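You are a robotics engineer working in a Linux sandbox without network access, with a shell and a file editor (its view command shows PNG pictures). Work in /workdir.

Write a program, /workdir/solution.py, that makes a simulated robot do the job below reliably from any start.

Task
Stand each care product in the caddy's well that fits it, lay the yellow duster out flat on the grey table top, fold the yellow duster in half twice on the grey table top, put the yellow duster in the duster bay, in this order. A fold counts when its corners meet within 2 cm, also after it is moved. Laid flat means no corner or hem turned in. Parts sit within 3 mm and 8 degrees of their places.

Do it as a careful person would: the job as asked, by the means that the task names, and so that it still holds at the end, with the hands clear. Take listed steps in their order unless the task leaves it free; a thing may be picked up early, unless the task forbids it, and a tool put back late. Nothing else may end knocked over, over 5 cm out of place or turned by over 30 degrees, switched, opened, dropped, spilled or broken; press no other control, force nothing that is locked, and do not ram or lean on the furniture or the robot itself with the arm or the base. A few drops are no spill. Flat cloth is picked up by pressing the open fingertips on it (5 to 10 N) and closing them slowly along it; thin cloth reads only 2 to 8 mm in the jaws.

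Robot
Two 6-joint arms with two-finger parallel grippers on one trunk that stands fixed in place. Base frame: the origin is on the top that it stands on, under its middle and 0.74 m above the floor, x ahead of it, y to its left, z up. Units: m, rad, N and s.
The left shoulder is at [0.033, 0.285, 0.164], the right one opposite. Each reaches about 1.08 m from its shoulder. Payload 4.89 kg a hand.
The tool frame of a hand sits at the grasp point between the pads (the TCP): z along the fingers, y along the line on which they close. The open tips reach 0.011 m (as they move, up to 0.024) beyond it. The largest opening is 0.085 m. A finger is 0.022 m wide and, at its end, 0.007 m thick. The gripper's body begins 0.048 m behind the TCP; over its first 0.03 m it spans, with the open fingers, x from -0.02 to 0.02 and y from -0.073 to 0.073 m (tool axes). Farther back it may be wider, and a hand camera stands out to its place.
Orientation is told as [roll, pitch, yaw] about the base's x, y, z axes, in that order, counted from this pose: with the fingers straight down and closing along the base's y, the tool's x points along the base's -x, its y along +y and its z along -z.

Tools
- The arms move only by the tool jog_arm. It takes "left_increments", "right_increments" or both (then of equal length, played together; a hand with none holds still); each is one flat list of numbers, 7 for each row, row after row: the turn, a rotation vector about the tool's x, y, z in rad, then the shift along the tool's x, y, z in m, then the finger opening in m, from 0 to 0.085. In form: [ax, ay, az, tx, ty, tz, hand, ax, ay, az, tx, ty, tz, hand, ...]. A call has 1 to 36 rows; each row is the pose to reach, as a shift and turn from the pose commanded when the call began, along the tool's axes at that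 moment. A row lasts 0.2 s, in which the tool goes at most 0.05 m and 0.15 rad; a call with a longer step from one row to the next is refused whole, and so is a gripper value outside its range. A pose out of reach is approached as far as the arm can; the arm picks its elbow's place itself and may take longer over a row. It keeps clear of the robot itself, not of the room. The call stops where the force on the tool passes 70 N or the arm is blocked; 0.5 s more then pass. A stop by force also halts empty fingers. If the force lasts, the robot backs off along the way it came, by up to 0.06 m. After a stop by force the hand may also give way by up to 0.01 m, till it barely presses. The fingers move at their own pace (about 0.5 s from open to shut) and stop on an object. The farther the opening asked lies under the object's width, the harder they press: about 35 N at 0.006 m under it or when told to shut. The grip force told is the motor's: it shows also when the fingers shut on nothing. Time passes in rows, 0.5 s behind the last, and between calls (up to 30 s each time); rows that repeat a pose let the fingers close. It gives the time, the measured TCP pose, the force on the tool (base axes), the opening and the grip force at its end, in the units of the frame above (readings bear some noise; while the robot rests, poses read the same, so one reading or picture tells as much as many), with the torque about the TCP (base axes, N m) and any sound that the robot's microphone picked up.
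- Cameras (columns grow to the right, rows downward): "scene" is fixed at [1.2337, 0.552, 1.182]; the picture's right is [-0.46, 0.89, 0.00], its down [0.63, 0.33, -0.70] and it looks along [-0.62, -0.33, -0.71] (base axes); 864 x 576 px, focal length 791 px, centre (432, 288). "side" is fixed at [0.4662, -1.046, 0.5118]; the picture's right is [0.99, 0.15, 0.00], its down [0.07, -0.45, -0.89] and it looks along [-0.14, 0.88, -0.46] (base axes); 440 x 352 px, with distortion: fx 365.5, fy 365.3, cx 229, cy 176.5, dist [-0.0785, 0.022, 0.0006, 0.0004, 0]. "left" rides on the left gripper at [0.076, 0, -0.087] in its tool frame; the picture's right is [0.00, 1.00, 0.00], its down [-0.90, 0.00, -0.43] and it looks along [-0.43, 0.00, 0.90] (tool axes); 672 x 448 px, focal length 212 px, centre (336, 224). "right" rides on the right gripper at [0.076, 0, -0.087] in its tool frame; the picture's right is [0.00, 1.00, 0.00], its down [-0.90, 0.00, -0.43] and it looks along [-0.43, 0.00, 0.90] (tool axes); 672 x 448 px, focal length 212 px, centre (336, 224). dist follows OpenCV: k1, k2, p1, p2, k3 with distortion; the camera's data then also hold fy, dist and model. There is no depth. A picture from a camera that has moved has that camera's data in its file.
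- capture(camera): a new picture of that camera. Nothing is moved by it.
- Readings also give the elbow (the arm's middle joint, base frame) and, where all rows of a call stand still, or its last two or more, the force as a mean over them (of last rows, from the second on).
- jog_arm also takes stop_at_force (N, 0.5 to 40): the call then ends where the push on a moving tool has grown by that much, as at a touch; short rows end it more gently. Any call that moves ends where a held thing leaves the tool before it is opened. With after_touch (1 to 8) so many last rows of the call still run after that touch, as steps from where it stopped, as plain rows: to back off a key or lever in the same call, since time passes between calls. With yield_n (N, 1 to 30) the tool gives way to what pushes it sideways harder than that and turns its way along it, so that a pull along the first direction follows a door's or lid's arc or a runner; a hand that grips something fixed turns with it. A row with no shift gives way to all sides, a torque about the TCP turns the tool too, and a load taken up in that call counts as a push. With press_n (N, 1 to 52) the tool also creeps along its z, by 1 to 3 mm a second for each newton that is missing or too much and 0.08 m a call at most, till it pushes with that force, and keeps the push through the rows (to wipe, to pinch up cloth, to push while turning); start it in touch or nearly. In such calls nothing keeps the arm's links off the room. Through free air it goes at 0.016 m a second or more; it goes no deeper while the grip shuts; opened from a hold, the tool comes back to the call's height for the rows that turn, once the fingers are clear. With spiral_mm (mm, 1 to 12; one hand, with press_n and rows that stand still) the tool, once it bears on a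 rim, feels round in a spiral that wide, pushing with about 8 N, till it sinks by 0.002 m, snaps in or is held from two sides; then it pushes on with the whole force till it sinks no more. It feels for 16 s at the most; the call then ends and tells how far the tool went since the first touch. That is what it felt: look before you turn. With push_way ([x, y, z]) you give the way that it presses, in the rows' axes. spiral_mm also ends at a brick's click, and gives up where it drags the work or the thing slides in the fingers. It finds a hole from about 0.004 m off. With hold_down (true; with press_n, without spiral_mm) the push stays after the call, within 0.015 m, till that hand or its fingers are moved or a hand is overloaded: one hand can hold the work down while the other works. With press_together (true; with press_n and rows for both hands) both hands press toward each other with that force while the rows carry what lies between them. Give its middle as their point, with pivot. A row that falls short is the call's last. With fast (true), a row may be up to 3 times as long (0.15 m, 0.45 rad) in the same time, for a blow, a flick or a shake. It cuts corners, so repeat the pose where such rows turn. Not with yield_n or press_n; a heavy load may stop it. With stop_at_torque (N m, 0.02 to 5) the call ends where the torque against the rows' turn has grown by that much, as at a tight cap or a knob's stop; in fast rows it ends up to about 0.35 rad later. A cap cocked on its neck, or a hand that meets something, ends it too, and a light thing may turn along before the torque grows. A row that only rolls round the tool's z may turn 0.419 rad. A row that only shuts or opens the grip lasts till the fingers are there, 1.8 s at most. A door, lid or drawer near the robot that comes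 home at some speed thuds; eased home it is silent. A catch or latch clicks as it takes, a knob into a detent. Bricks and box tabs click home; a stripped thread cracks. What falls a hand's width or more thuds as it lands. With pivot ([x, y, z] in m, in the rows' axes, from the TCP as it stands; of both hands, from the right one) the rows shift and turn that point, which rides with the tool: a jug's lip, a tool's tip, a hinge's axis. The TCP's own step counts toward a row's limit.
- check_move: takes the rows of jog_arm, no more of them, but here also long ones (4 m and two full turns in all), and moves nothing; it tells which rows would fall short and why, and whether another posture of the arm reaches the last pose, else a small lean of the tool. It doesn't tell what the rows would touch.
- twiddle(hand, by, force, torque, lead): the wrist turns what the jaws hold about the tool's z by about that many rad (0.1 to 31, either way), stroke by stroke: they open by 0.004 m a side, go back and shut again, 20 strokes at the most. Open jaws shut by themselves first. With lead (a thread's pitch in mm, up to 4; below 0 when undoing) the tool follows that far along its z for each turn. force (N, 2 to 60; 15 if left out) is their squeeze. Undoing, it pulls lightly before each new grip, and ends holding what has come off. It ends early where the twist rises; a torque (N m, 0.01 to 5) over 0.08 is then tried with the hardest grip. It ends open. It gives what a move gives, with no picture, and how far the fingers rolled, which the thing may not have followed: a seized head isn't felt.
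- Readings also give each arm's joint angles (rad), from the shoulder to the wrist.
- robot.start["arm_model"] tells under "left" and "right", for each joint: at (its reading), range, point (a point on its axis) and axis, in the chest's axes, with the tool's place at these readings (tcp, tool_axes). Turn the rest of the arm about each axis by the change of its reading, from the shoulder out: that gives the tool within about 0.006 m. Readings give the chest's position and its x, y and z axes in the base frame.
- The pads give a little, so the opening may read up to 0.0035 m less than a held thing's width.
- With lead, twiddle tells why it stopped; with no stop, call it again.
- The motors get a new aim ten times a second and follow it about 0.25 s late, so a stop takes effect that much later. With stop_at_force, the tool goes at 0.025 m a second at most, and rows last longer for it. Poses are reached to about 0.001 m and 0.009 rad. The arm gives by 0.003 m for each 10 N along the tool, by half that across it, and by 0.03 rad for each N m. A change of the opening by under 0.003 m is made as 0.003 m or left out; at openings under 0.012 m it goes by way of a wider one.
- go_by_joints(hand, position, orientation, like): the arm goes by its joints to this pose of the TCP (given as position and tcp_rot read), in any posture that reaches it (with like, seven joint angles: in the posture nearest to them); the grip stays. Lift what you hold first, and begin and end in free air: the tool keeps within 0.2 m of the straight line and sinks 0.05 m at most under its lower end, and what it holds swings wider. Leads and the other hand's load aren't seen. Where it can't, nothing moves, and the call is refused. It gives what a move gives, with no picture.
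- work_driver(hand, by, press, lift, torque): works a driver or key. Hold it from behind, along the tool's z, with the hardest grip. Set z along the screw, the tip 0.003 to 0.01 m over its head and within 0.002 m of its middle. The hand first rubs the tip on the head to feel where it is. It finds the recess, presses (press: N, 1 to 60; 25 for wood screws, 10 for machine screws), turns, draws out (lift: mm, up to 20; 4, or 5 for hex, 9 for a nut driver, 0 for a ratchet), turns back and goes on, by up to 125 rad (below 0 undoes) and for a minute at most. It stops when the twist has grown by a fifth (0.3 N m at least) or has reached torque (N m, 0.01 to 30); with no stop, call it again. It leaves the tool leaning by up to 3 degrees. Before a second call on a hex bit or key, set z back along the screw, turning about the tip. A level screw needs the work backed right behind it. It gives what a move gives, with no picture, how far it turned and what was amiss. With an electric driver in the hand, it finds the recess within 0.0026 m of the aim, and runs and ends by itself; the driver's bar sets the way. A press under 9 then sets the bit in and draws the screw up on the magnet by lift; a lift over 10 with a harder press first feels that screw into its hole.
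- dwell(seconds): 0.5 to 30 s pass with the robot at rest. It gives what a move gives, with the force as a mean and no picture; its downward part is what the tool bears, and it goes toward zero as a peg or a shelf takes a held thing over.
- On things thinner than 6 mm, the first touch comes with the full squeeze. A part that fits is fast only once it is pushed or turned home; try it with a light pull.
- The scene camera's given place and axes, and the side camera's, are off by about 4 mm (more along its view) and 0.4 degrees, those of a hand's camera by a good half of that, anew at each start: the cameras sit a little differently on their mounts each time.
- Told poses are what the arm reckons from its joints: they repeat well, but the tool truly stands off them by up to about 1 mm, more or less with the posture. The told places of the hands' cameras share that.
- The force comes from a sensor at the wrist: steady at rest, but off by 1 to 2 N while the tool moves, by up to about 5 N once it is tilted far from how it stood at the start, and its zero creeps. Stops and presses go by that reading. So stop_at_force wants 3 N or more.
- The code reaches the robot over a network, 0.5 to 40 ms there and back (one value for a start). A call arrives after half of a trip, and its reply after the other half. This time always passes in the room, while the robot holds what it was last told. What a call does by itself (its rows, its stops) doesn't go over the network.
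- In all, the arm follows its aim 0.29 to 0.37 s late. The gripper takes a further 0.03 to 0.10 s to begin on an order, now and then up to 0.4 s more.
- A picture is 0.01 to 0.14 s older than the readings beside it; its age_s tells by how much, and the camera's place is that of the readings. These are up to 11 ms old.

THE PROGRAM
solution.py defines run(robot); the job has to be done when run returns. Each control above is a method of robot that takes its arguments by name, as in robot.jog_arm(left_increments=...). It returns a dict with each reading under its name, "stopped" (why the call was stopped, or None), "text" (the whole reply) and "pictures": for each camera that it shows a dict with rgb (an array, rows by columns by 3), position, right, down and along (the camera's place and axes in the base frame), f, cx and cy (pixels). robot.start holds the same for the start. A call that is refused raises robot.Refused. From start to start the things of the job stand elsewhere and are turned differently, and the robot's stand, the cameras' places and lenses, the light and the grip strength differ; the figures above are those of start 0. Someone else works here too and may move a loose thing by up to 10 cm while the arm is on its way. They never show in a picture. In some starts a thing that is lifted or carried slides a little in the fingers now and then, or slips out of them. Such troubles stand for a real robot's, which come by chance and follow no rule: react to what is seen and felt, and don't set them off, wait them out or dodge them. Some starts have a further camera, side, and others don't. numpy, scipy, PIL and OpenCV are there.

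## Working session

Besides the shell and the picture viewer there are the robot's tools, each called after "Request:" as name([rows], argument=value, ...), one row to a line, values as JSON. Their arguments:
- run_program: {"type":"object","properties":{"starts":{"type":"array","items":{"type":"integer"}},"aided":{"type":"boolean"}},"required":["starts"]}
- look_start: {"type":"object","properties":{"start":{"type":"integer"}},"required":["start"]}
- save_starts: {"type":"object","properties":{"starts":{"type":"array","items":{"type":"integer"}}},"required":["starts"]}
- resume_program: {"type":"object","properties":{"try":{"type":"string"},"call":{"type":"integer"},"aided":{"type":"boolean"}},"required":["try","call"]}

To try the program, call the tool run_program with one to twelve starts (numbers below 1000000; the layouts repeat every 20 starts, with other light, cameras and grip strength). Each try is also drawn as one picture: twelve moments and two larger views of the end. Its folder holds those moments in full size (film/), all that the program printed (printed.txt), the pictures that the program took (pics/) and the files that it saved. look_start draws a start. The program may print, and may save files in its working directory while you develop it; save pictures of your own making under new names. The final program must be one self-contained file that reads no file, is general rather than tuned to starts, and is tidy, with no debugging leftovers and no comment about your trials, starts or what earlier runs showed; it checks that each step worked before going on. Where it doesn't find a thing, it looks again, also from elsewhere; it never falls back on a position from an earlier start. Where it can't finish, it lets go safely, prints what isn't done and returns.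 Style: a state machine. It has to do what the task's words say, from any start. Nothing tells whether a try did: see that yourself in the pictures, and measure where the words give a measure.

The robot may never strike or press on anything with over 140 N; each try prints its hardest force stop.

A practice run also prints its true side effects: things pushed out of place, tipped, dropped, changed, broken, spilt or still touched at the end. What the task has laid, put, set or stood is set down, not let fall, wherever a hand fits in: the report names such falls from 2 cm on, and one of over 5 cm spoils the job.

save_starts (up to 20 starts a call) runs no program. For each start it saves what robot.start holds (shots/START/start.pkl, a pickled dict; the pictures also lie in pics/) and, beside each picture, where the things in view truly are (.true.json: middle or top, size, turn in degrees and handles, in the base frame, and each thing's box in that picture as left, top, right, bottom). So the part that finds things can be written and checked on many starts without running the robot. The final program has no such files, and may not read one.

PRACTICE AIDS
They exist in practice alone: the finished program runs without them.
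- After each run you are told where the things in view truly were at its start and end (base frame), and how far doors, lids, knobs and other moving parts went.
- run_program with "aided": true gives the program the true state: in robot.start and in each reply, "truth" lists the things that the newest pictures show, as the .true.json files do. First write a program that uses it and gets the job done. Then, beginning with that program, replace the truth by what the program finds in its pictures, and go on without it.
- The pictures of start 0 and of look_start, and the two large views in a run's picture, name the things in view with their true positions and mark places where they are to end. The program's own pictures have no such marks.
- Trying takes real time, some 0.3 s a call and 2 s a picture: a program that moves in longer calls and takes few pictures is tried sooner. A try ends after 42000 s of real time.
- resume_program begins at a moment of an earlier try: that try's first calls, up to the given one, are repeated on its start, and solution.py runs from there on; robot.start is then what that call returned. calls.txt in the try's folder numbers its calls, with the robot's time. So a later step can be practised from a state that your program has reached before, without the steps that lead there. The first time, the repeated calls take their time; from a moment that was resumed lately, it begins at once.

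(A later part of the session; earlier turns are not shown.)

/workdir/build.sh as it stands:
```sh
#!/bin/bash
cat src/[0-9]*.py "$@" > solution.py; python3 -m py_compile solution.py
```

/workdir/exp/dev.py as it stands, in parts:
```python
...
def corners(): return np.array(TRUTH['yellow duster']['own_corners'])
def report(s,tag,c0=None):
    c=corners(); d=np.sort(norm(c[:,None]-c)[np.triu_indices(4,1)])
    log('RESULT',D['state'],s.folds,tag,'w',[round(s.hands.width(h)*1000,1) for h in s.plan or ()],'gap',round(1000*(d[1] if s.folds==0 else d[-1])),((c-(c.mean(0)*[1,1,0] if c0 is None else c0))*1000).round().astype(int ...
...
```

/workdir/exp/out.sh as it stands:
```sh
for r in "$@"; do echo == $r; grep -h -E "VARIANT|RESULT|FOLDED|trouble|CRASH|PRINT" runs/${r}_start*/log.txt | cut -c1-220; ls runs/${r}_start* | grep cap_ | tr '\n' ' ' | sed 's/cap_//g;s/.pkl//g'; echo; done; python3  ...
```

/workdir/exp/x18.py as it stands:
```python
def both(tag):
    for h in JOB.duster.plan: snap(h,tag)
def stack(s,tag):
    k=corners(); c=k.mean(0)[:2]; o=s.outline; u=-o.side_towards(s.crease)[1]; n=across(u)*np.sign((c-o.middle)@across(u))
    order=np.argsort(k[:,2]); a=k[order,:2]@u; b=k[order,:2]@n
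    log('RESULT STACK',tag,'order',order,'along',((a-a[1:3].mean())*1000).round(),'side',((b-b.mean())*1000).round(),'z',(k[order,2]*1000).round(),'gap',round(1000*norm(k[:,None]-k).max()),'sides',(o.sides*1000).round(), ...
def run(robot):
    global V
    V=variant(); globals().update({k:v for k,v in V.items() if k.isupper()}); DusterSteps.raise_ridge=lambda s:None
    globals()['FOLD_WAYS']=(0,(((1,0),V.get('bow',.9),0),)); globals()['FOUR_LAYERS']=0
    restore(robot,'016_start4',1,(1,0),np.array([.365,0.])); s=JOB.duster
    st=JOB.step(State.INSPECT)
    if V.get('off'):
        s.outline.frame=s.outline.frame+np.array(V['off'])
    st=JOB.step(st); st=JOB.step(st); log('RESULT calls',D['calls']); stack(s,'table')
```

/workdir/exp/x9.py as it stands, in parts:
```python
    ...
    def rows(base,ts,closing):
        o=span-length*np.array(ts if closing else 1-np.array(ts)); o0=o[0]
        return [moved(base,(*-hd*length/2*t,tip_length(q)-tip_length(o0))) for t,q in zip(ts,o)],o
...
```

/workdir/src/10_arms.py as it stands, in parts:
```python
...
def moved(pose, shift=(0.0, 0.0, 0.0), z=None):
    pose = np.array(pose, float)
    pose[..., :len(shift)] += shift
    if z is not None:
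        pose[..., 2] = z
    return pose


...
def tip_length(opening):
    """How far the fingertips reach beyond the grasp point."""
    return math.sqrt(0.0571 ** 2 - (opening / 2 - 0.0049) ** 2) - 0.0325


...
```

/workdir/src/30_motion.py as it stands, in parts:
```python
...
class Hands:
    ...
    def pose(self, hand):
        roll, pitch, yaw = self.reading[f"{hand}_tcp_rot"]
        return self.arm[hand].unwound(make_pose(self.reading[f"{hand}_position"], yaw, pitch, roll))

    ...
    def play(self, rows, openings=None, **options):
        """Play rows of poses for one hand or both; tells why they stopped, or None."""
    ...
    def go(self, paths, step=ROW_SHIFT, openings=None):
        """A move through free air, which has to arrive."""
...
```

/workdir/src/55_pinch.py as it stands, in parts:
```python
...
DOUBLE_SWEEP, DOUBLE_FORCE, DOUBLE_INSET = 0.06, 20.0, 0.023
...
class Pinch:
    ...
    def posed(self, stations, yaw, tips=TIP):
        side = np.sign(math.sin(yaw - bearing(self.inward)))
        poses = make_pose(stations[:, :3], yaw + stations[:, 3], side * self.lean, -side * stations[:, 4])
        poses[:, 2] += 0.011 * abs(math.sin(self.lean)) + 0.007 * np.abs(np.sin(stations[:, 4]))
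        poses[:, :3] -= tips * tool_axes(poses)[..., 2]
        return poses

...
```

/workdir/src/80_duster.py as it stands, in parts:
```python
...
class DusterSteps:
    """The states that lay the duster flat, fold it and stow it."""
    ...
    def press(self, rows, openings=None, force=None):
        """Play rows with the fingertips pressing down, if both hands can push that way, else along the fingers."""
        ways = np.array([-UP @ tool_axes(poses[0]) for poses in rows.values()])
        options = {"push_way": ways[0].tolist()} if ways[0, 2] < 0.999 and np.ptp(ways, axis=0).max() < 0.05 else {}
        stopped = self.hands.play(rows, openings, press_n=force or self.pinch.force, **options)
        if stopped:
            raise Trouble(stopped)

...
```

Request:
resume_program(try="018_start4", call=251, aided=true)

```text
start 4: the program ran to its end; ended at 469 s after 17 calls; force stops 0; side effects: none; picture: runs/065_start4/film.png
truly, at the start (base frame, m): oak oil bottle middle [0.12, -0.176, 0.053], turned -69.0 degrees; touch-up paint pot middle [0.313, -0.306, 0.03], turned 118.0 degrees; wax brush middle [0.2, -0.114, 0.053], turned 82.0 degrees; scratch pen middle [0.252, -0.201, 0.038], turned 115.0 degrees; beeswax tin middle [0.453, -0.138, 0.022], turned -169.0 degrees; glue bottle middle [0.37, -0.071, 0.044], turned 171.0 degrees; wax filler stick middle [0.487, -0.249, 0.03], turned 126.0 degrees; yellow duster middle [0.343, 0.08, 0.019], its own corners [[0.348, -0.016, 0.001], [0.301, 0.112, 0.004], [0.386, 0.199, 0.001], [0.392, 0.011, 0.001]], 28% lying open; grey table top top [0.25, 0.1, 0.0], turned 90.0 degrees; duster bay top [0.442, 0.43, 0.006], turned 90.0 degrees; oak caddy middle [0.385, 0.43, 0.017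], turned 90.0 degrees
truly, at the end (base frame, m): oak oil bottle middle [0.251, 0.35, 0.059], turned -68.0 degrees; touch-up paint pot middle [0.254, 0.507, 0.036], turned 88.0 degrees; wax brush middle [0.243, 0.404, 0.059], turned 172.0 degrees; scratch pen middle [0.243, 0.449, 0.044], turned 85.0 degrees; beeswax tin middle [0.301, 0.43, 0.028], turned -168.0 degrees; glue bottle middle [0.311, 0.356, 0.05], turned 169.0 degrees; wax filler stick middle [0.312, 0.504, 0.036], turned 90.0 degrees; yellow duster middle [0.35, 0.009, 0.009], its own corners [[0.239, -0.014, 0.001], [0.272, -0.003, 0.001], [0.286, -0.083, 0.001], [0.283, -0.078, 0.001]], 29% lying open; grey table top top [0.25, 0.1, 0.0], turned 90.0 degrees; duster bay top [0.442, 0.43, 0.006], turned 90.0 degrees; oak caddy middle [0.385, 0.43, 0.017], turned 90.0 degrees
The fold is not true, so the duster is opened again.
```

Request:
resume_program(try="018_start4", call=251, aided=true)

```text
start 4: the program ran to its end; ended at 469 s after 17 calls; force stops 0; side effects: none; picture: runs/066_start4/film.png
truly, at the start (base frame, m): oak oil bottle middle [0.12, -0.176, 0.053], turned -69.0 degrees; touch-up paint pot middle [0.313, -0.306, 0.03], turned 118.0 degrees; wax brush middle [0.2, -0.114, 0.053], turned 82.0 degrees; scratch pen middle [0.252, -0.201, 0.038], turned 115.0 degrees; beeswax tin middle [0.453, -0.138, 0.022], turned -169.0 degrees; glue bottle middle [0.37, -0.071, 0.044], turned 171.0 degrees; wax filler stick middle [0.487, -0.249, 0.03], turned 126.0 degrees; yellow duster middle [0.343, 0.08, 0.019], its own corners [[0.348, -0.016, 0.001], [0.301, 0.112, 0.004], [0.386, 0.199, 0.001], [0.392, 0.011, 0.001]], 28% lying open; grey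 table top top [0.25, 0.1, 0.0], turned 90.0 degrees; duster bay top [0.442, 0.43, 0.006], turned 90.0 degrees; oak caddy middle [0.385, 0.43, 0.017], turned 90.0 degrees
truly, at the end (base frame, m): oak oil bottle middle [0.251, 0.35, 0.059], turned -68.0 degrees; touch-up paint pot middle [0.254, 0.507, 0.036], turned 88.0 degrees; wax brush middle [0.243, 0.404, 0.059], turned 172.0 degrees; scratch pen middle [0.243, 0.449, 0.044], turned 85.0 degrees; beeswax tin middle [0.301, 0.43, 0.028], turned -168.0 degrees; glue bottle middle [0.311, 0.356, 0.05], turned 169.0 degrees; wax filler stick middle [0.312, 0.504, 0.036], turned 90.0 degrees; yellow duster middle [0.359, -0.008, 0.004], its own corners [[0.28, -0.088, 0.002], [0.28, -0.082, 0.001], [0.289, -0.089, 0.001], [0.285, -0.088, 0.007]], 26% lying open; grey table top top [0.25, 0.1, 0.0], turned 90.0 degrees; duster bay top [0.442, 0.43, 0.006], turned 90.0 degrees; oak caddy middle [0.385, 0.43, 0.017], turned 90.0 degrees
```

Request:
resume_program(try="018_start4", call=251, aided=true)

```text
start 4: the program ran to its end; ended at 460 s after 11 calls; force stops 0; side effects: none; picture: runs/067_start4/film.png
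truly, at the start (base frame, m): oak oil bottle middle [0.12, -0.176, 0.053], turned -69.0 degrees; touch-up paint pot middle [0.313, -0.306, 0.03], turned 118.0 degrees; wax brush middle [0.2, -0.114, 0.053], turned 82.0 degrees; scratch pen middle [0.252, -0.201, 0.038], turned 115.0 degrees; beeswax tin middle [0.453, -0.138, 0.022], turned -169.0 degrees; glue bottle middle [0.37, -0.071, 0.044], turned 171.0 degrees; wax filler stick middle [0.487, -0.249, 0.03], turned 126.0 degrees; yellow duster middle [0.343, 0.08, 0.019], its own corners [[0.348, -0.016, 0.001], [0.301, 0.112, 0.004], [0.386, 0.199, 0.001], [0.392, 0.011, 0.001]], 28% lying open; grey table top top [0.25, 0.1, 0.0], turned 90.0 degrees; duster bay top [0.442, 0.43, 0.006], turned 90.0 degrees; oak caddy middle [0.385, 0.43, 0.017], turned 90.0 degrees
truly, at the end (base frame, m): oak oil bottle middle [0.251, 0.35, 0.059], turned -68.0 degrees; touch-up paint pot middle [0.254, 0.507, 0.036], turned 88.0 degrees; wax brush middle [0.243, 0.404, 0.059], turned 172.0 degrees; scratch pen middle [0.243, 0.449, 0.044], turned 85.0 degrees; beeswax tin middle [0.301, 0.43, 0.028], turned -168.0 degrees; glue bottle middle [0.311, 0.356, 0.05], turned 169.0 degrees; wax filler stick middle [0.312, 0.504, 0.036], turned 90.0 degrees; yellow duster middle [0.366, -0.001, 0.003], its own corners [[0.301, 0.169, 0.001], [0.285, -0.16, 0.001], [0.282, -0.155, 0.002], [0.297, 0.159, 0.004]], 49% lying open; grey table top top [0.25, 0.1, 0.0], turned 90.0 degrees; duster bay top [0.442, 0.43, 0.006], turned 90.0 degrees
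fold: the duster was not pinched
```

```bash
cd /workdir; bash exp/out.sh 065 066 067 | grep -v -E "FOLDED|calls|^00"; python3 zl.py 4 065_4:3,4,6,7 066_4:3,4,6,7 067_4:3,4,6,7
```

```text
== 065
[0.0 c0] VARIANT DOUBLE_SWEEP=.030,DOUBLE_FORCE=12.
[454.7 c8] RESULT fold 1 pinched w [2.4, 3.2] gap 309 [[9, -8, 0], [6, 11, 0], [4, 16, -1], [4, -21, -1]]
[458.9 c10] RESULT fold 1 hanging w [2.4, 3.2] gap 114 [[-38, 51, 1], [24, 23, 1], [27, -39, 29], [-13, -35, 26]]
[462.0 c13] RESULT fold 1 laid w [2.4, 2.7] gap 84 [[-30, 32, 3], [2, 40, 1], [16, -39, 1], [13, -34, 1]]
[469.0 c17] PRINT The fold is not true, so the duster is opened again.
[469.0 c17] RESULT STACK table order [0, 1, 2, 3] along [-39.0, -6.0, 6.0, 3.0] side [-31.0, -41.0, 39.0, 34.0] z [1.0, 1.0, 1.0, 1.0] gap 83 sides [208.0, 177.0, 177.0, 159.0] dent 41
== 066
[0.0 c0] VARIANT DOUBLE_SWEEP=.037,DOUBLE_FORCE=12.,off=(0,.004)
[454.7 c8] RESULT fold 1 pinched w [3.2, 3.6] gap 304 [[9, -8, 0], [2, 18, 0], [1, 19, 0], [8, -13, 0]]
[458.4 c10] RESULT fold 1 hanging w [2.7, 3.2] gap 38 [[-13, -3, 23], [15, 7, 25], [17, 4, 25], [-18, -7, 36]]
[461.6 c13] RESULT fold 1 laid w [2.7, 3.2] gap 11 [[-3, -1, 2], [-2, 4, 1], [6, -3, 1], [0, -2, 8]]
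[468.7 c17] RESULT STACK table order [1, 2, 0, 3] along [-4.0, 4.0, -4.0, 1.0] side [-5.0, 2.0, 1.0, 1.0] z [1.0, 1.0, 2.0, 7.0] gap 11 sides [167.0, 169.0, 165.0, 165.0] dent 5
== 067
[0.0 c0] VARIANT DOUBLE_SWEEP=.034,DOUBLE_FORCE=12.,off=(0,-.005)
[454.9 c8] RESULT fold 1 pinched w [2.0, 0.9] gap 312 [[13, -8, 0], [6, 8, 0], [0, 17, -1], [10, -15, 0]]
[454.9 c8] PRINT fold: the duster was not pinched
[459.6 c11] RESULT STACK table order [0, 1, 2, 3] along [20.0, 1.0, -1.0, 16.0] side [166.0, -163.0, -158.0, 156.0] z [1.0, 1.0, 2.0, 4.0] gap 329 sides [332.0, 164.0, 331.0, 162.0] dent 7
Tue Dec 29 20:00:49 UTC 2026Traceback (most recent call last):
  File "/workdir/zl.py", line 8, in <module>
    f=glob.glob('runs/%s/cap_%03d_*.pkl'%(run.replace('_','_start'),int(n)))[0]; c=pickle.load(open(f,'rb')); c['rgb']=cv2.imdecode(c['png'],1)[:,:,::-1].copy(); p=c['poses'][c['cam']]
      ~~~~~~~~~~~~~~~~~~~~~~~~~~~~~~~~~~~~~~~~~~~~~~~~~~~~~~~~~~~~~~~~~~~~~~^^^
IndexError: list index out of range
```

View /workdir/v/g.png

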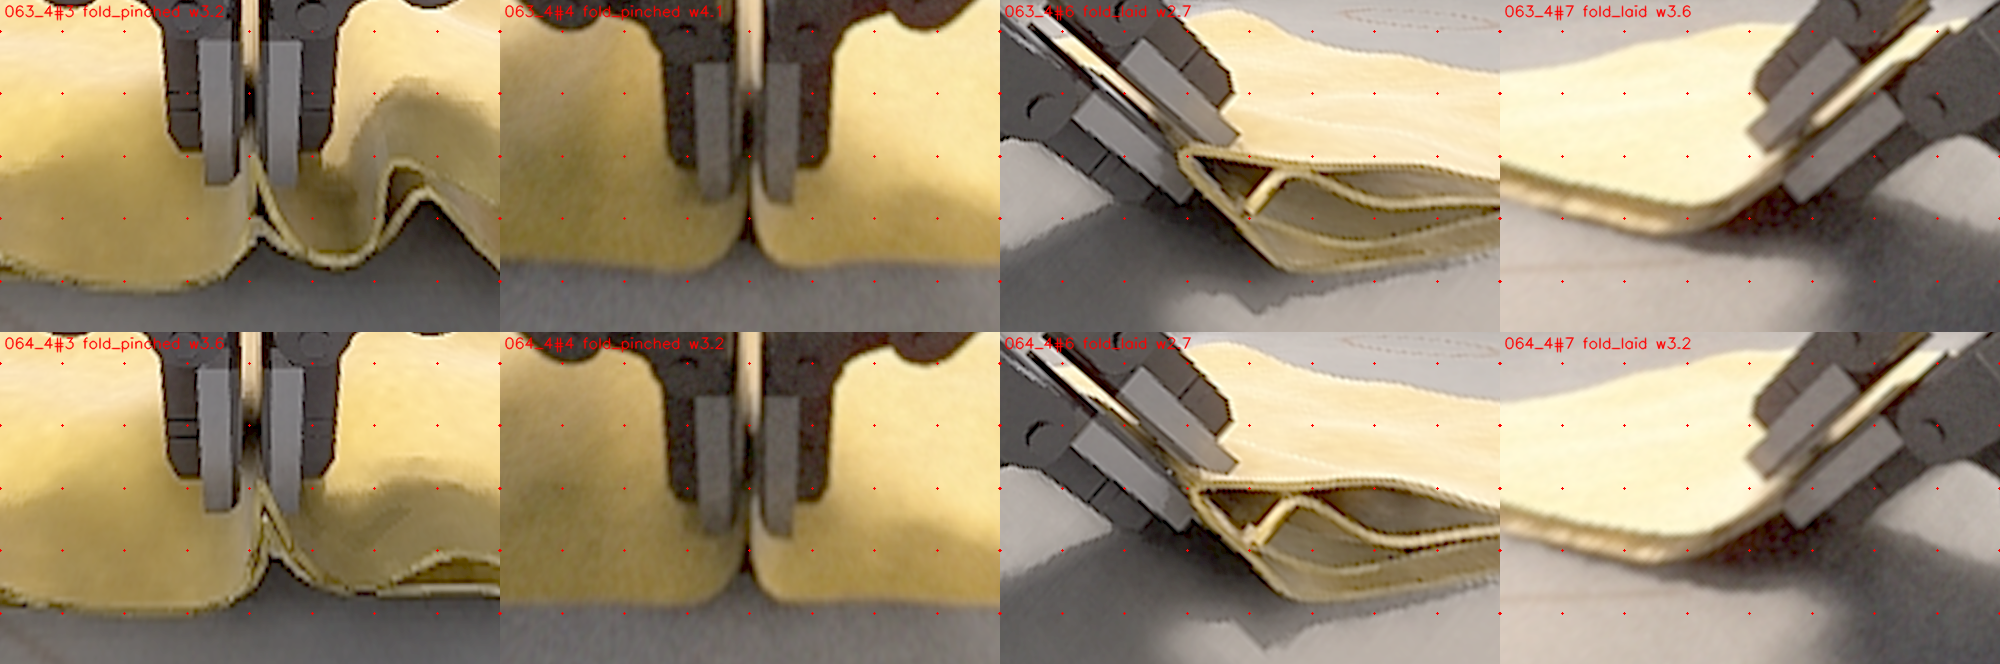

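```bash
cd /workdir; python3 zl.py 4 065_4:3,4 066_4:3,4 067_4:3,4 066_4:6,7; grep -h "jog" runs/066_start4/log.txt | cut -c1-260
```

```text
[443.4 c1]   jog 1   l [0.5002, 0.5003, 0.4, 0.005, -0.001, -0.002] w 0.0852 F [-0.4, -0.4, 0.1] r [0.3824, -0.0005, 0.3087, -0.003, 0.002, 0.002] w 0.0852 F [1.5, -0.1, 0.2]
[449.6 c3]   jog 24   l [0.4334, 0.0043, 0.0951, -3.126, -0.302, -0.009] w 0.0367 F [-0.1, 0.3, 0.0] r [0.3013, 0.0017, 0.0965, 0.016, -0.3, -0.003] w 0.0372 F [1.2, -0.2, 0.7]
[451.0 c5]   jog 2   l [0.4333, 0.0047, 0.0272, -3.124, -0.302, -0.007] w 0.0367 F [-0.1, 0.3, 0.6] r [0.3019, 0.0023, 0.0282, 0.014, -0.3, -0.001] w 0.0372 F [0.7, -0.5, 0.6]
[454.7 c6]   jog 11 {'press_n': 12.0, 'push_way': [0.29552020666133955, -2.168404344971009e-19, 0.9553364891256059]}  l [0.4341, 0.004, 0.0277, -3.124, -0.294, -0.007] w 0.0036 F [-1.9, 0.5, 12.1] r [0.3024, 0.0027, 0.0281, 0.011, -0.305, 0.004] w 0.0032 F [6.
[458.4 c9]   jog 15   l [0.1864, 0.065, 0.1974, -1.567, -0.304, 0.0] w 0.0032 F [0.8, -0.9, -1.2] r [0.1868, -0.0659, 0.1965, 1.569, -0.302, -0.002] w 0.0027 F [1.9, 2.9, 0.8]
[461.6 c11]   jog 12   l [0.4467, 0.0625, 0.0299, -1.566, -0.302, -0.904] w 0.0032 F [-1.4, -1.5, -0.4] r [0.4462, -0.0629, 0.0296, 1.564, -0.304, 0.906] w 0.0027 F [0.5, 2.1, 3.1]
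[463.7 c14]   jog 4   l [0.446, 0.0642, 0.0301, -1.567, -0.299, -0.896] w 0.0204 F [-1.1, 1.7, -0.3] r [0.4457, -0.064, 0.0296, 1.568, -0.3, 0.902] w 0.0204 F [0.3, -0.8, 1.8]
[465.0 c15]   jog 3   l [0.5086, 0.0791, 0.0777, -1.567, -0.296, -0.895] w 0.0204 F [-0.8, 1.4, -0.5] r [0.5083, -0.0787, 0.0769, 1.568, -0.3, 0.902] w 0.0204 F [1.2, -0.7, 1.4]
[468.7 c16]   jog 15   l [0.4975, 0.5006, 0.4, 0.006, -0.002, 0.002] w 0.0852 F [0.3, -0.9, -0.3] r [0.424, -0.0001, 0.228, 0.005, 0.0, 0.0] w 0.0852 F [1.6, -0.7, 0.2]
```

View /workdir/v/g.png

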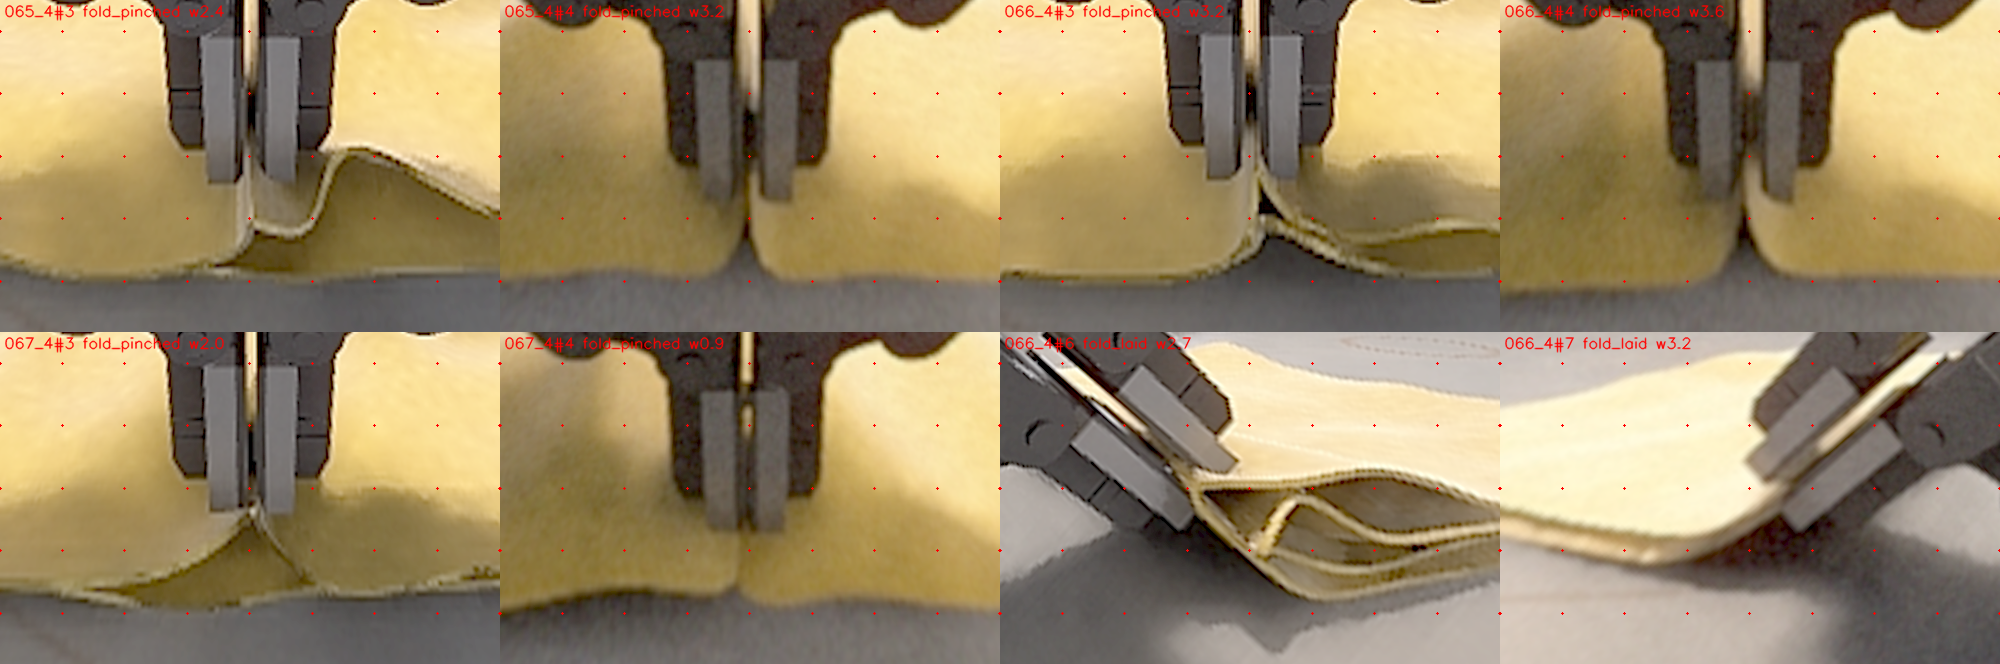

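```bash
cd /workdir; sed -n 1,110p src/30_motion.py; grep -n "def tip_length" -A5 src/10_arms.py
```

```text
# ---------------------------------------------------------------- moving

ROWS_PER_CALL, ROW_SHIFT, ROW_TURN = 36, 0.045, 0.135
OWN_MARGIN, ARMS_MARGIN = 0.012, 0.02
GIVE_PER_NEWTON = 0.0003
PARKING = {"left": make_pose([[0.50, 0.50, 0.40]]),
           "right": make_pose([[0.50, -0.50, 0.40], [0.53, -0.42, 0.40], [0.56, -0.34, 0.40], [0.58, -0.26, 0.40]])}


def row_count(a, b, step=ROW_SHIFT):
    turn = Rotation.from_matrix(tool_axes(a).T @ tool_axes(b)).magnitude()
    turn = max(turn, norm(b[3:] - a[3:]))
    return max(1, math.ceil(norm(b[:3] - a[:3]) / step - 1e-6), math.ceil(turn / ROW_TURN))


def traced(poses, step=ROW_SHIFT):
    """All rows along straight lines through these poses, the first included."""
    lines = [np.linspace(a, b, row_count(a, b, step) + 1)[1:] for a, b in zip(poses, poses[1:])]
    return np.concatenate([np.asarray(poses[:1], float)] + lines)


class Hands:
    """Drives the two hands and keeps track of what they were told."""

    def __init__(self, robot):
        self.robot = robot
        self.arm = {hand: Arm(robot.start, hand) for hand in HANDS}
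        self.reading = dict(robot.start)
        self.aim = {hand: self.pose(hand) for hand in HANDS}
        self.opening = {hand: min(self.width(hand), OPEN) for hand in HANDS}
        self.parked = {hand: PARKING[hand][0] for hand in HANDS}
        self.load = dict.fromkeys(HANDS)
        self.out_of_reach = []

    def pose(self, hand):
        roll, pitch, yaw = self.reading[f"{hand}_tcp_rot"]
        return self.arm[hand].unwound(make_pose(self.reading[f"{hand}_position"], yaw, pitch, roll))

    def width(self, hand):
        return self.reading[f"{hand}_width"]

    def body(self, hand, pose=None):
        return self.arm[hand].body(self.aim[hand] if pose is None else pose, self.opening[hand])

    def call(self, name, **arguments):
        try:
            reply = getattr(self.robot, name)(**arguments)
        except self.robot.Refused as refusal:
            raise Trouble(f"{name} was refused: {refusal}") from refusal
        self.reading.update(reply)
        return reply

    def increments(self, hand, poses, openings):
        axes = tool_axes(self.aim[hand])
        turns = Rotation.from_matrix(axes.T @ tool_axes(poses)).as_rotvec()
        shifts = (poses[:, :3] - self.aim[hand][:3]) @ axes
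        return np.column_stack([turns, shifts, np.clip(openings, 0, OPEN)]).ravel().tolist()

    def play(self, rows, openings=None, **options):
        """Play rows of poses for one hand or both; tells why they stopped, or None."""
        count = len(next(iter(rows.values())))
        openings = {hand: np.broadcast_to((openings or {}).get(hand, self.opening[hand]), count)
                    for hand in rows}
        for first in range(0, count, ROWS_PER_CALL):
            part = slice(first, first + ROWS_PER_CALL)
            lists = {f"{hand}_increments": self.increments(hand, np.asarray(poses[part]), openings[hand][part])
                     for hand, poses in rows.items()}
            stopped = self.call("jog_arm", **lists, **options)["stopped"]
            for hand, poses in rows.items():
                self.aim[hand], self.opening[hand] = np.array(poses[part][-1]), float(openings[hand][part][-1])
                self.follow(hand, 0.0 if stopped or "press_n" in options else 0.006)
                push = options.get("press_n", 0.0) * tool_axes(self.aim[hand]) @ options.get("push_way", UP)
                self.aim[hand][:3] += GIVE_PER_NEWTON * push
            if stopped:
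                return stopped
        return None

    def follow(self, hand, tolerance):
        """Take the aim from the readings where the rows no longer tell it."""
        pose = self.pose(hand)
        if norm(pose[3:] - self.aim[hand][3:]) > 0.03:
            self.aim[hand] = pose
        elif norm(pose[:3] - self.aim[hand][:3]) >= tolerance:
            self.aim[hand][:3] = pose[:3]

    def move(self, paths, step=ROW_SHIFT, openings=None, **options):
        """Go through lists of poses, the hands in step; tells why it stopped, or None."""
        paths = {hand: [self.aim[hand], *np.reshape(path, (-1, 6))] for hand, path in paths.items()}
        rows = {hand: [] for hand in paths}
        for leg in range(1, max(map(len, paths.values()))):
            ends = {hand: (path[min(leg, len(path)) - 1], path[min(leg, len(path) - 1)])
                    for hand, path in paths.items()}
            count = max(row_count(a, b, step) for a, b in ends.values())
            for hand, (a, b) in ends.items():
                rows[hand] += list(np.linspace(a, b, count + 1)[1:])
        return self.play(rows, openings, **options)

    def go(self, paths, step=ROW_SHIFT, openings=None):
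        """A move through free air, which has to arrive."""
        stopped = self.move(paths, step, openings)
        if stopped:
            raise Trouble(stopped)
        for hand, path in paths.items():
            goal = np.reshape(path, (-1, 6))[-1]
            if norm(self.pose(hand)[:3] - goal[:3]) > 0.012 or norm(self.pose(hand)[3:] - goal[3:]) > 0.06:
                self.out_of_reach.append((hand, goal))
                raise Trouble(f"the {hand} hand fell short")

    def grip(self, openings):
        return self.play({hand: [self.aim[hand]] for hand in openings}, openings)
36:def tip_length(opening):
37-    """How far the fingertips reach beyond the grasp point."""
38-    return math.sqrt(0.0571 ** 2 - (opening / 2 - 0.0049) ** 2) - 0.0325
39-
40-
41-def strung(links):
```

```bash
cd /workdir; cat >> exp/x18.py <<'EOF'
def sweep(s):
    H=s.hands; c0=corners(); rows,ops={},{}
    if not V.get('to'): return sweep0(s)
    for h,(p,poses) in s.plan.items():
        op=p.opening+(V['to']-p.opening)*np.clip(np.arange(-1,9)/7,0,1)
        st=np.tile([*p.place,.003,0,0],(len(op),1)); rows[h]=p.posed(st,poses[1,3],np.array([[tip_length(o)] for o in op])); ops[h]=op
    H.go({h:rows[h][0] for h in rows}); s.press(rows,ops); both('swept'); report(s,'swept',c0)
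    H.play({h:[moved(H.aim[h],z=H.pose(h)[2]+V['up'])]*6 for h in rows},{h:[V['to'],V['to'],V['to']/2,0,0,0] for h in rows})
    both('pinched'); report(s,'pinched',c0)
sweep0=DusterSteps.sweep; DusterSteps.sweep=sweep
EOF
./build.sh exp/dev.py exp/res.py exp/x18.py
cat > exp/queue.txt <<'EOF'
DOUBLE_SWEEP=.046,DOUBLE_FORCE=12.,to=.013,up=.0025
DOUBLE_SWEEP=.046,DOUBLE_FORCE=12.,to=.013,up=.0025,off=(0,-.005)
DOUBLE_SWEEP=.040,DOUBLE_FORCE=12.,off=(0,-.005)
EOF
```

```text
(no output)
```

Request:
resume_program(try="018_start4", call=251, aided=true)

```text
start 4: the program ran to its end; ended at 473 s after 20 calls; force stops 0; side effects: none; picture: runs/068_start4/film.png
truly, at the start (base frame, m): oak oil bottle middle [0.12, -0.176, 0.053], turned -69.0 degrees; touch-up paint pot middle [0.313, -0.306, 0.03], turned 118.0 degrees; wax brush middle [0.2, -0.114, 0.053], turned 82.0 degrees; scratch pen middle [0.252, -0.201, 0.038], turned 115.0 degrees; beeswax tin middle [0.453, -0.138, 0.022], turned -169.0 degrees; glue bottle middle [0.37, -0.071, 0.044], turned 171.0 degrees; wax filler stick middle [0.487, -0.249, 0.03], turned 126.0 degrees; yellow duster middle [0.343, 0.08, 0.019], its own corners [[0.348, -0.016, 0.001], [0.301, 0.112, 0.004], [0.386, 0.199, 0.001], [0.392, 0.011, 0.001]], 28% lying open; grey table top top [0.25, 0.1, 0.0], turned 90.0 degrees; duster bay top [0.442, 0.43, 0.006], turned 90.0 degrees; oak caddy middle [0.385, 0.43, 0.017], turned 90.0 degrees
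truly, at the end (base frame, m): oak oil bottle middle [0.251, 0.35, 0.059], turned -68.0 degrees; touch-up paint pot middle [0.254, 0.507, 0.036], turned 88.0 degrees; wax brush middle [0.243, 0.404, 0.059], turned 172.0 degrees; scratch pen middle [0.243, 0.449, 0.044], turned 85.0 degrees; beeswax tin middle [0.301, 0.43, 0.028], turned -168.0 degrees; glue bottle middle [0.311, 0.356, 0.05], turned 169.0 degrees; wax filler stick middle [0.312, 0.504, 0.036], turned 90.0 degrees; yellow duster middle [0.356, -0.008, 0.005], its own corners [[0.277, -0.09, 0.001], [0.278, -0.079, 0.002], [0.288, -0.089, 0.001], [0.282, -0.09, 0.006]], 27% lying open; grey table top top [0.25, 0.1, 0.0], turned 90.0 degrees; duster bay top [0.442, 0.43, 0.006], turned 90.0 degrees; oak caddy middle [0.385, 0.43, 0.017], turned 90.0 degrees
```

Request:
resume_program(try="018_start4", call=251, aided=true)

```text
start 4: the program ran to its end; ended at 476 s after 20 calls; force stops 0; side effects: none; picture: runs/069_start4/film.png
truly, at the start (base frame, m): oak oil bottle middle [0.12, -0.176, 0.053], turned -69.0 degrees; touch-up paint pot middle [0.313, -0.306, 0.03], turned 118.0 degrees; wax brush middle [0.2, -0.114, 0.053], turned 82.0 degrees; scratch pen middle [0.252, -0.201, 0.038], turned 115.0 degrees; beeswax tin middle [0.453, -0.138, 0.022], turned -169.0 degrees; glue bottle middle [0.37, -0.071, 0.044], turned 171.0 degrees; wax filler stick middle [0.487, -0.249, 0.03], turned 126.0 degrees; yellow duster middle [0.343, 0.08, 0.019], its own corners [[0.348, -0.016, 0.001], [0.301, 0.112, 0.004], [0.386, 0.199, 0.001], [0.392, 0.011, 0.001]], 28% lying open; grey table top top [0.25, 0.1, 0.0], turned 90.0 degrees; duster bay top [0.442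, 0.43, 0.006], turned 90.0 degrees; oak caddy middle [0.385, 0.43, 0.017], turned 90.0 degrees
truly, at the end (base frame, m): oak oil bottle middle [0.251, 0.35, 0.059], turned -68.0 degrees; touch-up paint pot middle [0.254, 0.507, 0.036], turned 88.0 degrees; wax brush middle [0.243, 0.404, 0.059], turned 172.0 degrees; scratch pen middle [0.243, 0.449, 0.044], turned 85.0 degrees; beeswax tin middle [0.301, 0.43, 0.028], turned -168.0 degrees; glue bottle middle [0.311, 0.356, 0.05], turned 169.0 degrees; wax filler stick middle [0.312, 0.504, 0.036], turned 90.0 degrees; yellow duster middle [0.354, -0.007, 0.006], its own corners [[0.273, -0.087, 0.002], [0.287, -0.085, 0.003], [0.289, -0.094, 0.001], [0.277, -0.087, 0.005]], 25% lying open; grey table top top [0.25, 0.1, 0.0], turned 90.0 degrees; duster bay top [0.442, 0.43, 0.006], turned 90.0 degrees; oak caddy middle [0.385, 0.43, 0.017], turned 90.0 degrees
```

Request:
resume_program(try="018_start4", call=251, aided=true)

```text
start 4: the program ran to its end; ended at 478 s after 17 calls; force stops 0; side effects: none; picture: runs/070_start4/film.png
truly, at the start (base frame, m): oak oil bottle middle [0.12, -0.176, 0.053], turned -69.0 degrees; touch-up paint pot middle [0.313, -0.306, 0.03], turned 118.0 degrees; wax brush middle [0.2, -0.114, 0.053], turned 82.0 degrees; scratch pen middle [0.252, -0.201, 0.038], turned 115.0 degrees; beeswax tin middle [0.453, -0.138, 0.022], turned -169.0 degrees; glue bottle middle [0.37, -0.071, 0.044], turned 171.0 degrees; wax filler stick middle [0.487, -0.249, 0.03], turned 126.0 degrees; yellow duster middle [0.343, 0.08, 0.019], its own corners [[0.348, -0.016, 0.001], [0.301, 0.112, 0.004], [0.386, 0.199, 0.001], [0.392, 0.011, 0.001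]], 28% lying open; grey table top top [0.25, 0.1, 0.0], turned 90.0 degrees; duster bay top [0.442, 0.43, 0.006], turned 90.0 degrees; oak caddy middle [0.385, 0.43, 0.017], turned 90.0 degrees
truly, at the end (base frame, m): oak oil bottle middle [0.251, 0.35, 0.059], turned -68.0 degrees; touch-up paint pot middle [0.254, 0.507, 0.036], turned 88.0 degrees; wax brush middle [0.243, 0.404, 0.059], turned 172.0 degrees; scratch pen middle [0.243, 0.449, 0.044], turned 85.0 degrees; beeswax tin middle [0.301, 0.43, 0.028], turned -168.0 degrees; glue bottle middle [0.311, 0.356, 0.05], turned 169.0 degrees; wax filler stick middle [0.312, 0.504, 0.036], turned 90.0 degrees; yellow duster middle [0.347, 0.008, 0.008], its own corners [[0.229, -0.005, 0.001], [0.304, 0.021, 0.001], [0.308, -0.106, 0.001], [0.283, -0.081, 0.001]], 30% lying open; grey table top top [0.25, 0.1, 0.0], turned 90.0 degrees; duster bay top [0.442, 0.43, 0.006], turned 90.0 degrees; oak caddy middle [0.385, 0.43, 0.017], turned 90.0 degrees
The fold is not true, so the duster is opened again.
```

```bash
cd /workdir; bash exp/out.sh 068 069 070 | grep -v -E "FOLDED|calls|^00"; python3 zl.py 4 068_4:3,4,5,6 069_4:3,4,5,6 070_4:3,4
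```

```text
== 068
[0.0 c0] VARIANT DOUBLE_SWEEP=.046,DOUBLE_FORCE=12.,to=.013,up=.0025
[455.9 c8] RESULT fold 1 swept w [12.4, 11.6] gap 294 [[7, -14, 0], [-2, 20, 0], [-7, 27, -1], [5, -18, 0]]
[457.2 c11] RESULT fold 1 pinched w [4.1, 6.8] gap 296 [[6, -13, 0], [-1, 19, 0], [-6, 25, -1], [2, -22, -1]]
[461.2 c13] RESULT fold 1 hanging w [4.1, 3.6] gap 35 [[-8, -5, 18], [12, 9, 19], [14, 0, 25], [-18, -6, 30]]
[464.4 c16] RESULT fold 1 laid w [3.6, 3.6] gap 13 [[-4, -4, 1], [-3, 7, 2], [7, -2, 1], [-1, -3, 6]]
[472.3 c20] RESULT STACK table order [0, 2, 1, 3] along [-6.0, 5.0, -5.0, -1.0] side [3.0, 2.0, -8.0, 3.0] z [1.0, 1.0, 2.0, 6.0] gap 14 sides [169.0, 170.0, 166.0, 168.0] dent 5
== 069
[0.0 c0] VARIANT DOUBLE_SWEEP=.046,DOUBLE_FORCE=12.,to=.013,up=.0025,off=(0,-.005)
[454.4 c8] RESULT fold 1 swept w [12.4, 11.2] gap 296 [[3, -17, 0], [-1, 18, 0], [-1, 18, 0], [3, -17, -1]]
[457.0 c11] RESULT fold 1 pinched w [3.6, 2.4] gap 286 [[-3, -24, 0], [-5, 18, 0], [-10, 25, -1], [-3, -25, -1]]
[460.7 c13] RESULT fold 1 hanging w [3.6, 2.0] gap 42 [[-15, 1, 15], [10, 3, 30], [23, -4, 29], [-17, 1, 20]]
[463.9 c16] RESULT fold 1 laid w [3.6, 2.0] gap 17 [[-8, 2, 2], [6, 3, 3], [8, -6, 1], [-5, 2, 5]]
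[475.4 c20] RESULT STACK table order [2, 0, 1, 3] along [8.0, -7.0, 7.0, -3.0] side [6.0, -2.0, -3.0, -2.0] z [1.0, 2.0, 3.0, 5.0] gap 17 sides [172.0, 173.0, 161.0, 162.0] dent 11
== 070
[0.0 c0] VARIANT DOUBLE_SWEEP=.040,DOUBLE_FORCE=12.,off=(0,-.005)
[459.2 c8] RESULT fold 1 pinched w [4.1, 6.0] gap 305 [[8, -13, 0], [9, 10, 0], [6, 15, -1], [1, -29, 0]]
[463.0 c10] RESULT fold 1 hanging w [2.4, 2.0] gap 153 [[-11, 75, 1], [48, 35, 1], [-5, -69, 53], [-32, -41, 21]]
[466.1 c13] RESULT fold 1 laid w [2.4, 2.0] gap 129 [[-50, 38, 8], [23, 62, 1], [27, -65, 1], [0, -36, 1]]
[477.7 c17] PRINT The fold is not true, so the duster is opened again.
[477.7 c17] RESULT STACK table order [0, 1, 2, 3] along [-68.0, 10.0, -10.0, -30.0] side [-47.0, -58.0, 67.0, 38.0] z [1.0, 1.0, 1.0, 1.0] gap 128 sides [182.0, 219.0, 179.0, 168.0] dent 46
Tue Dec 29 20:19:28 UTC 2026
```

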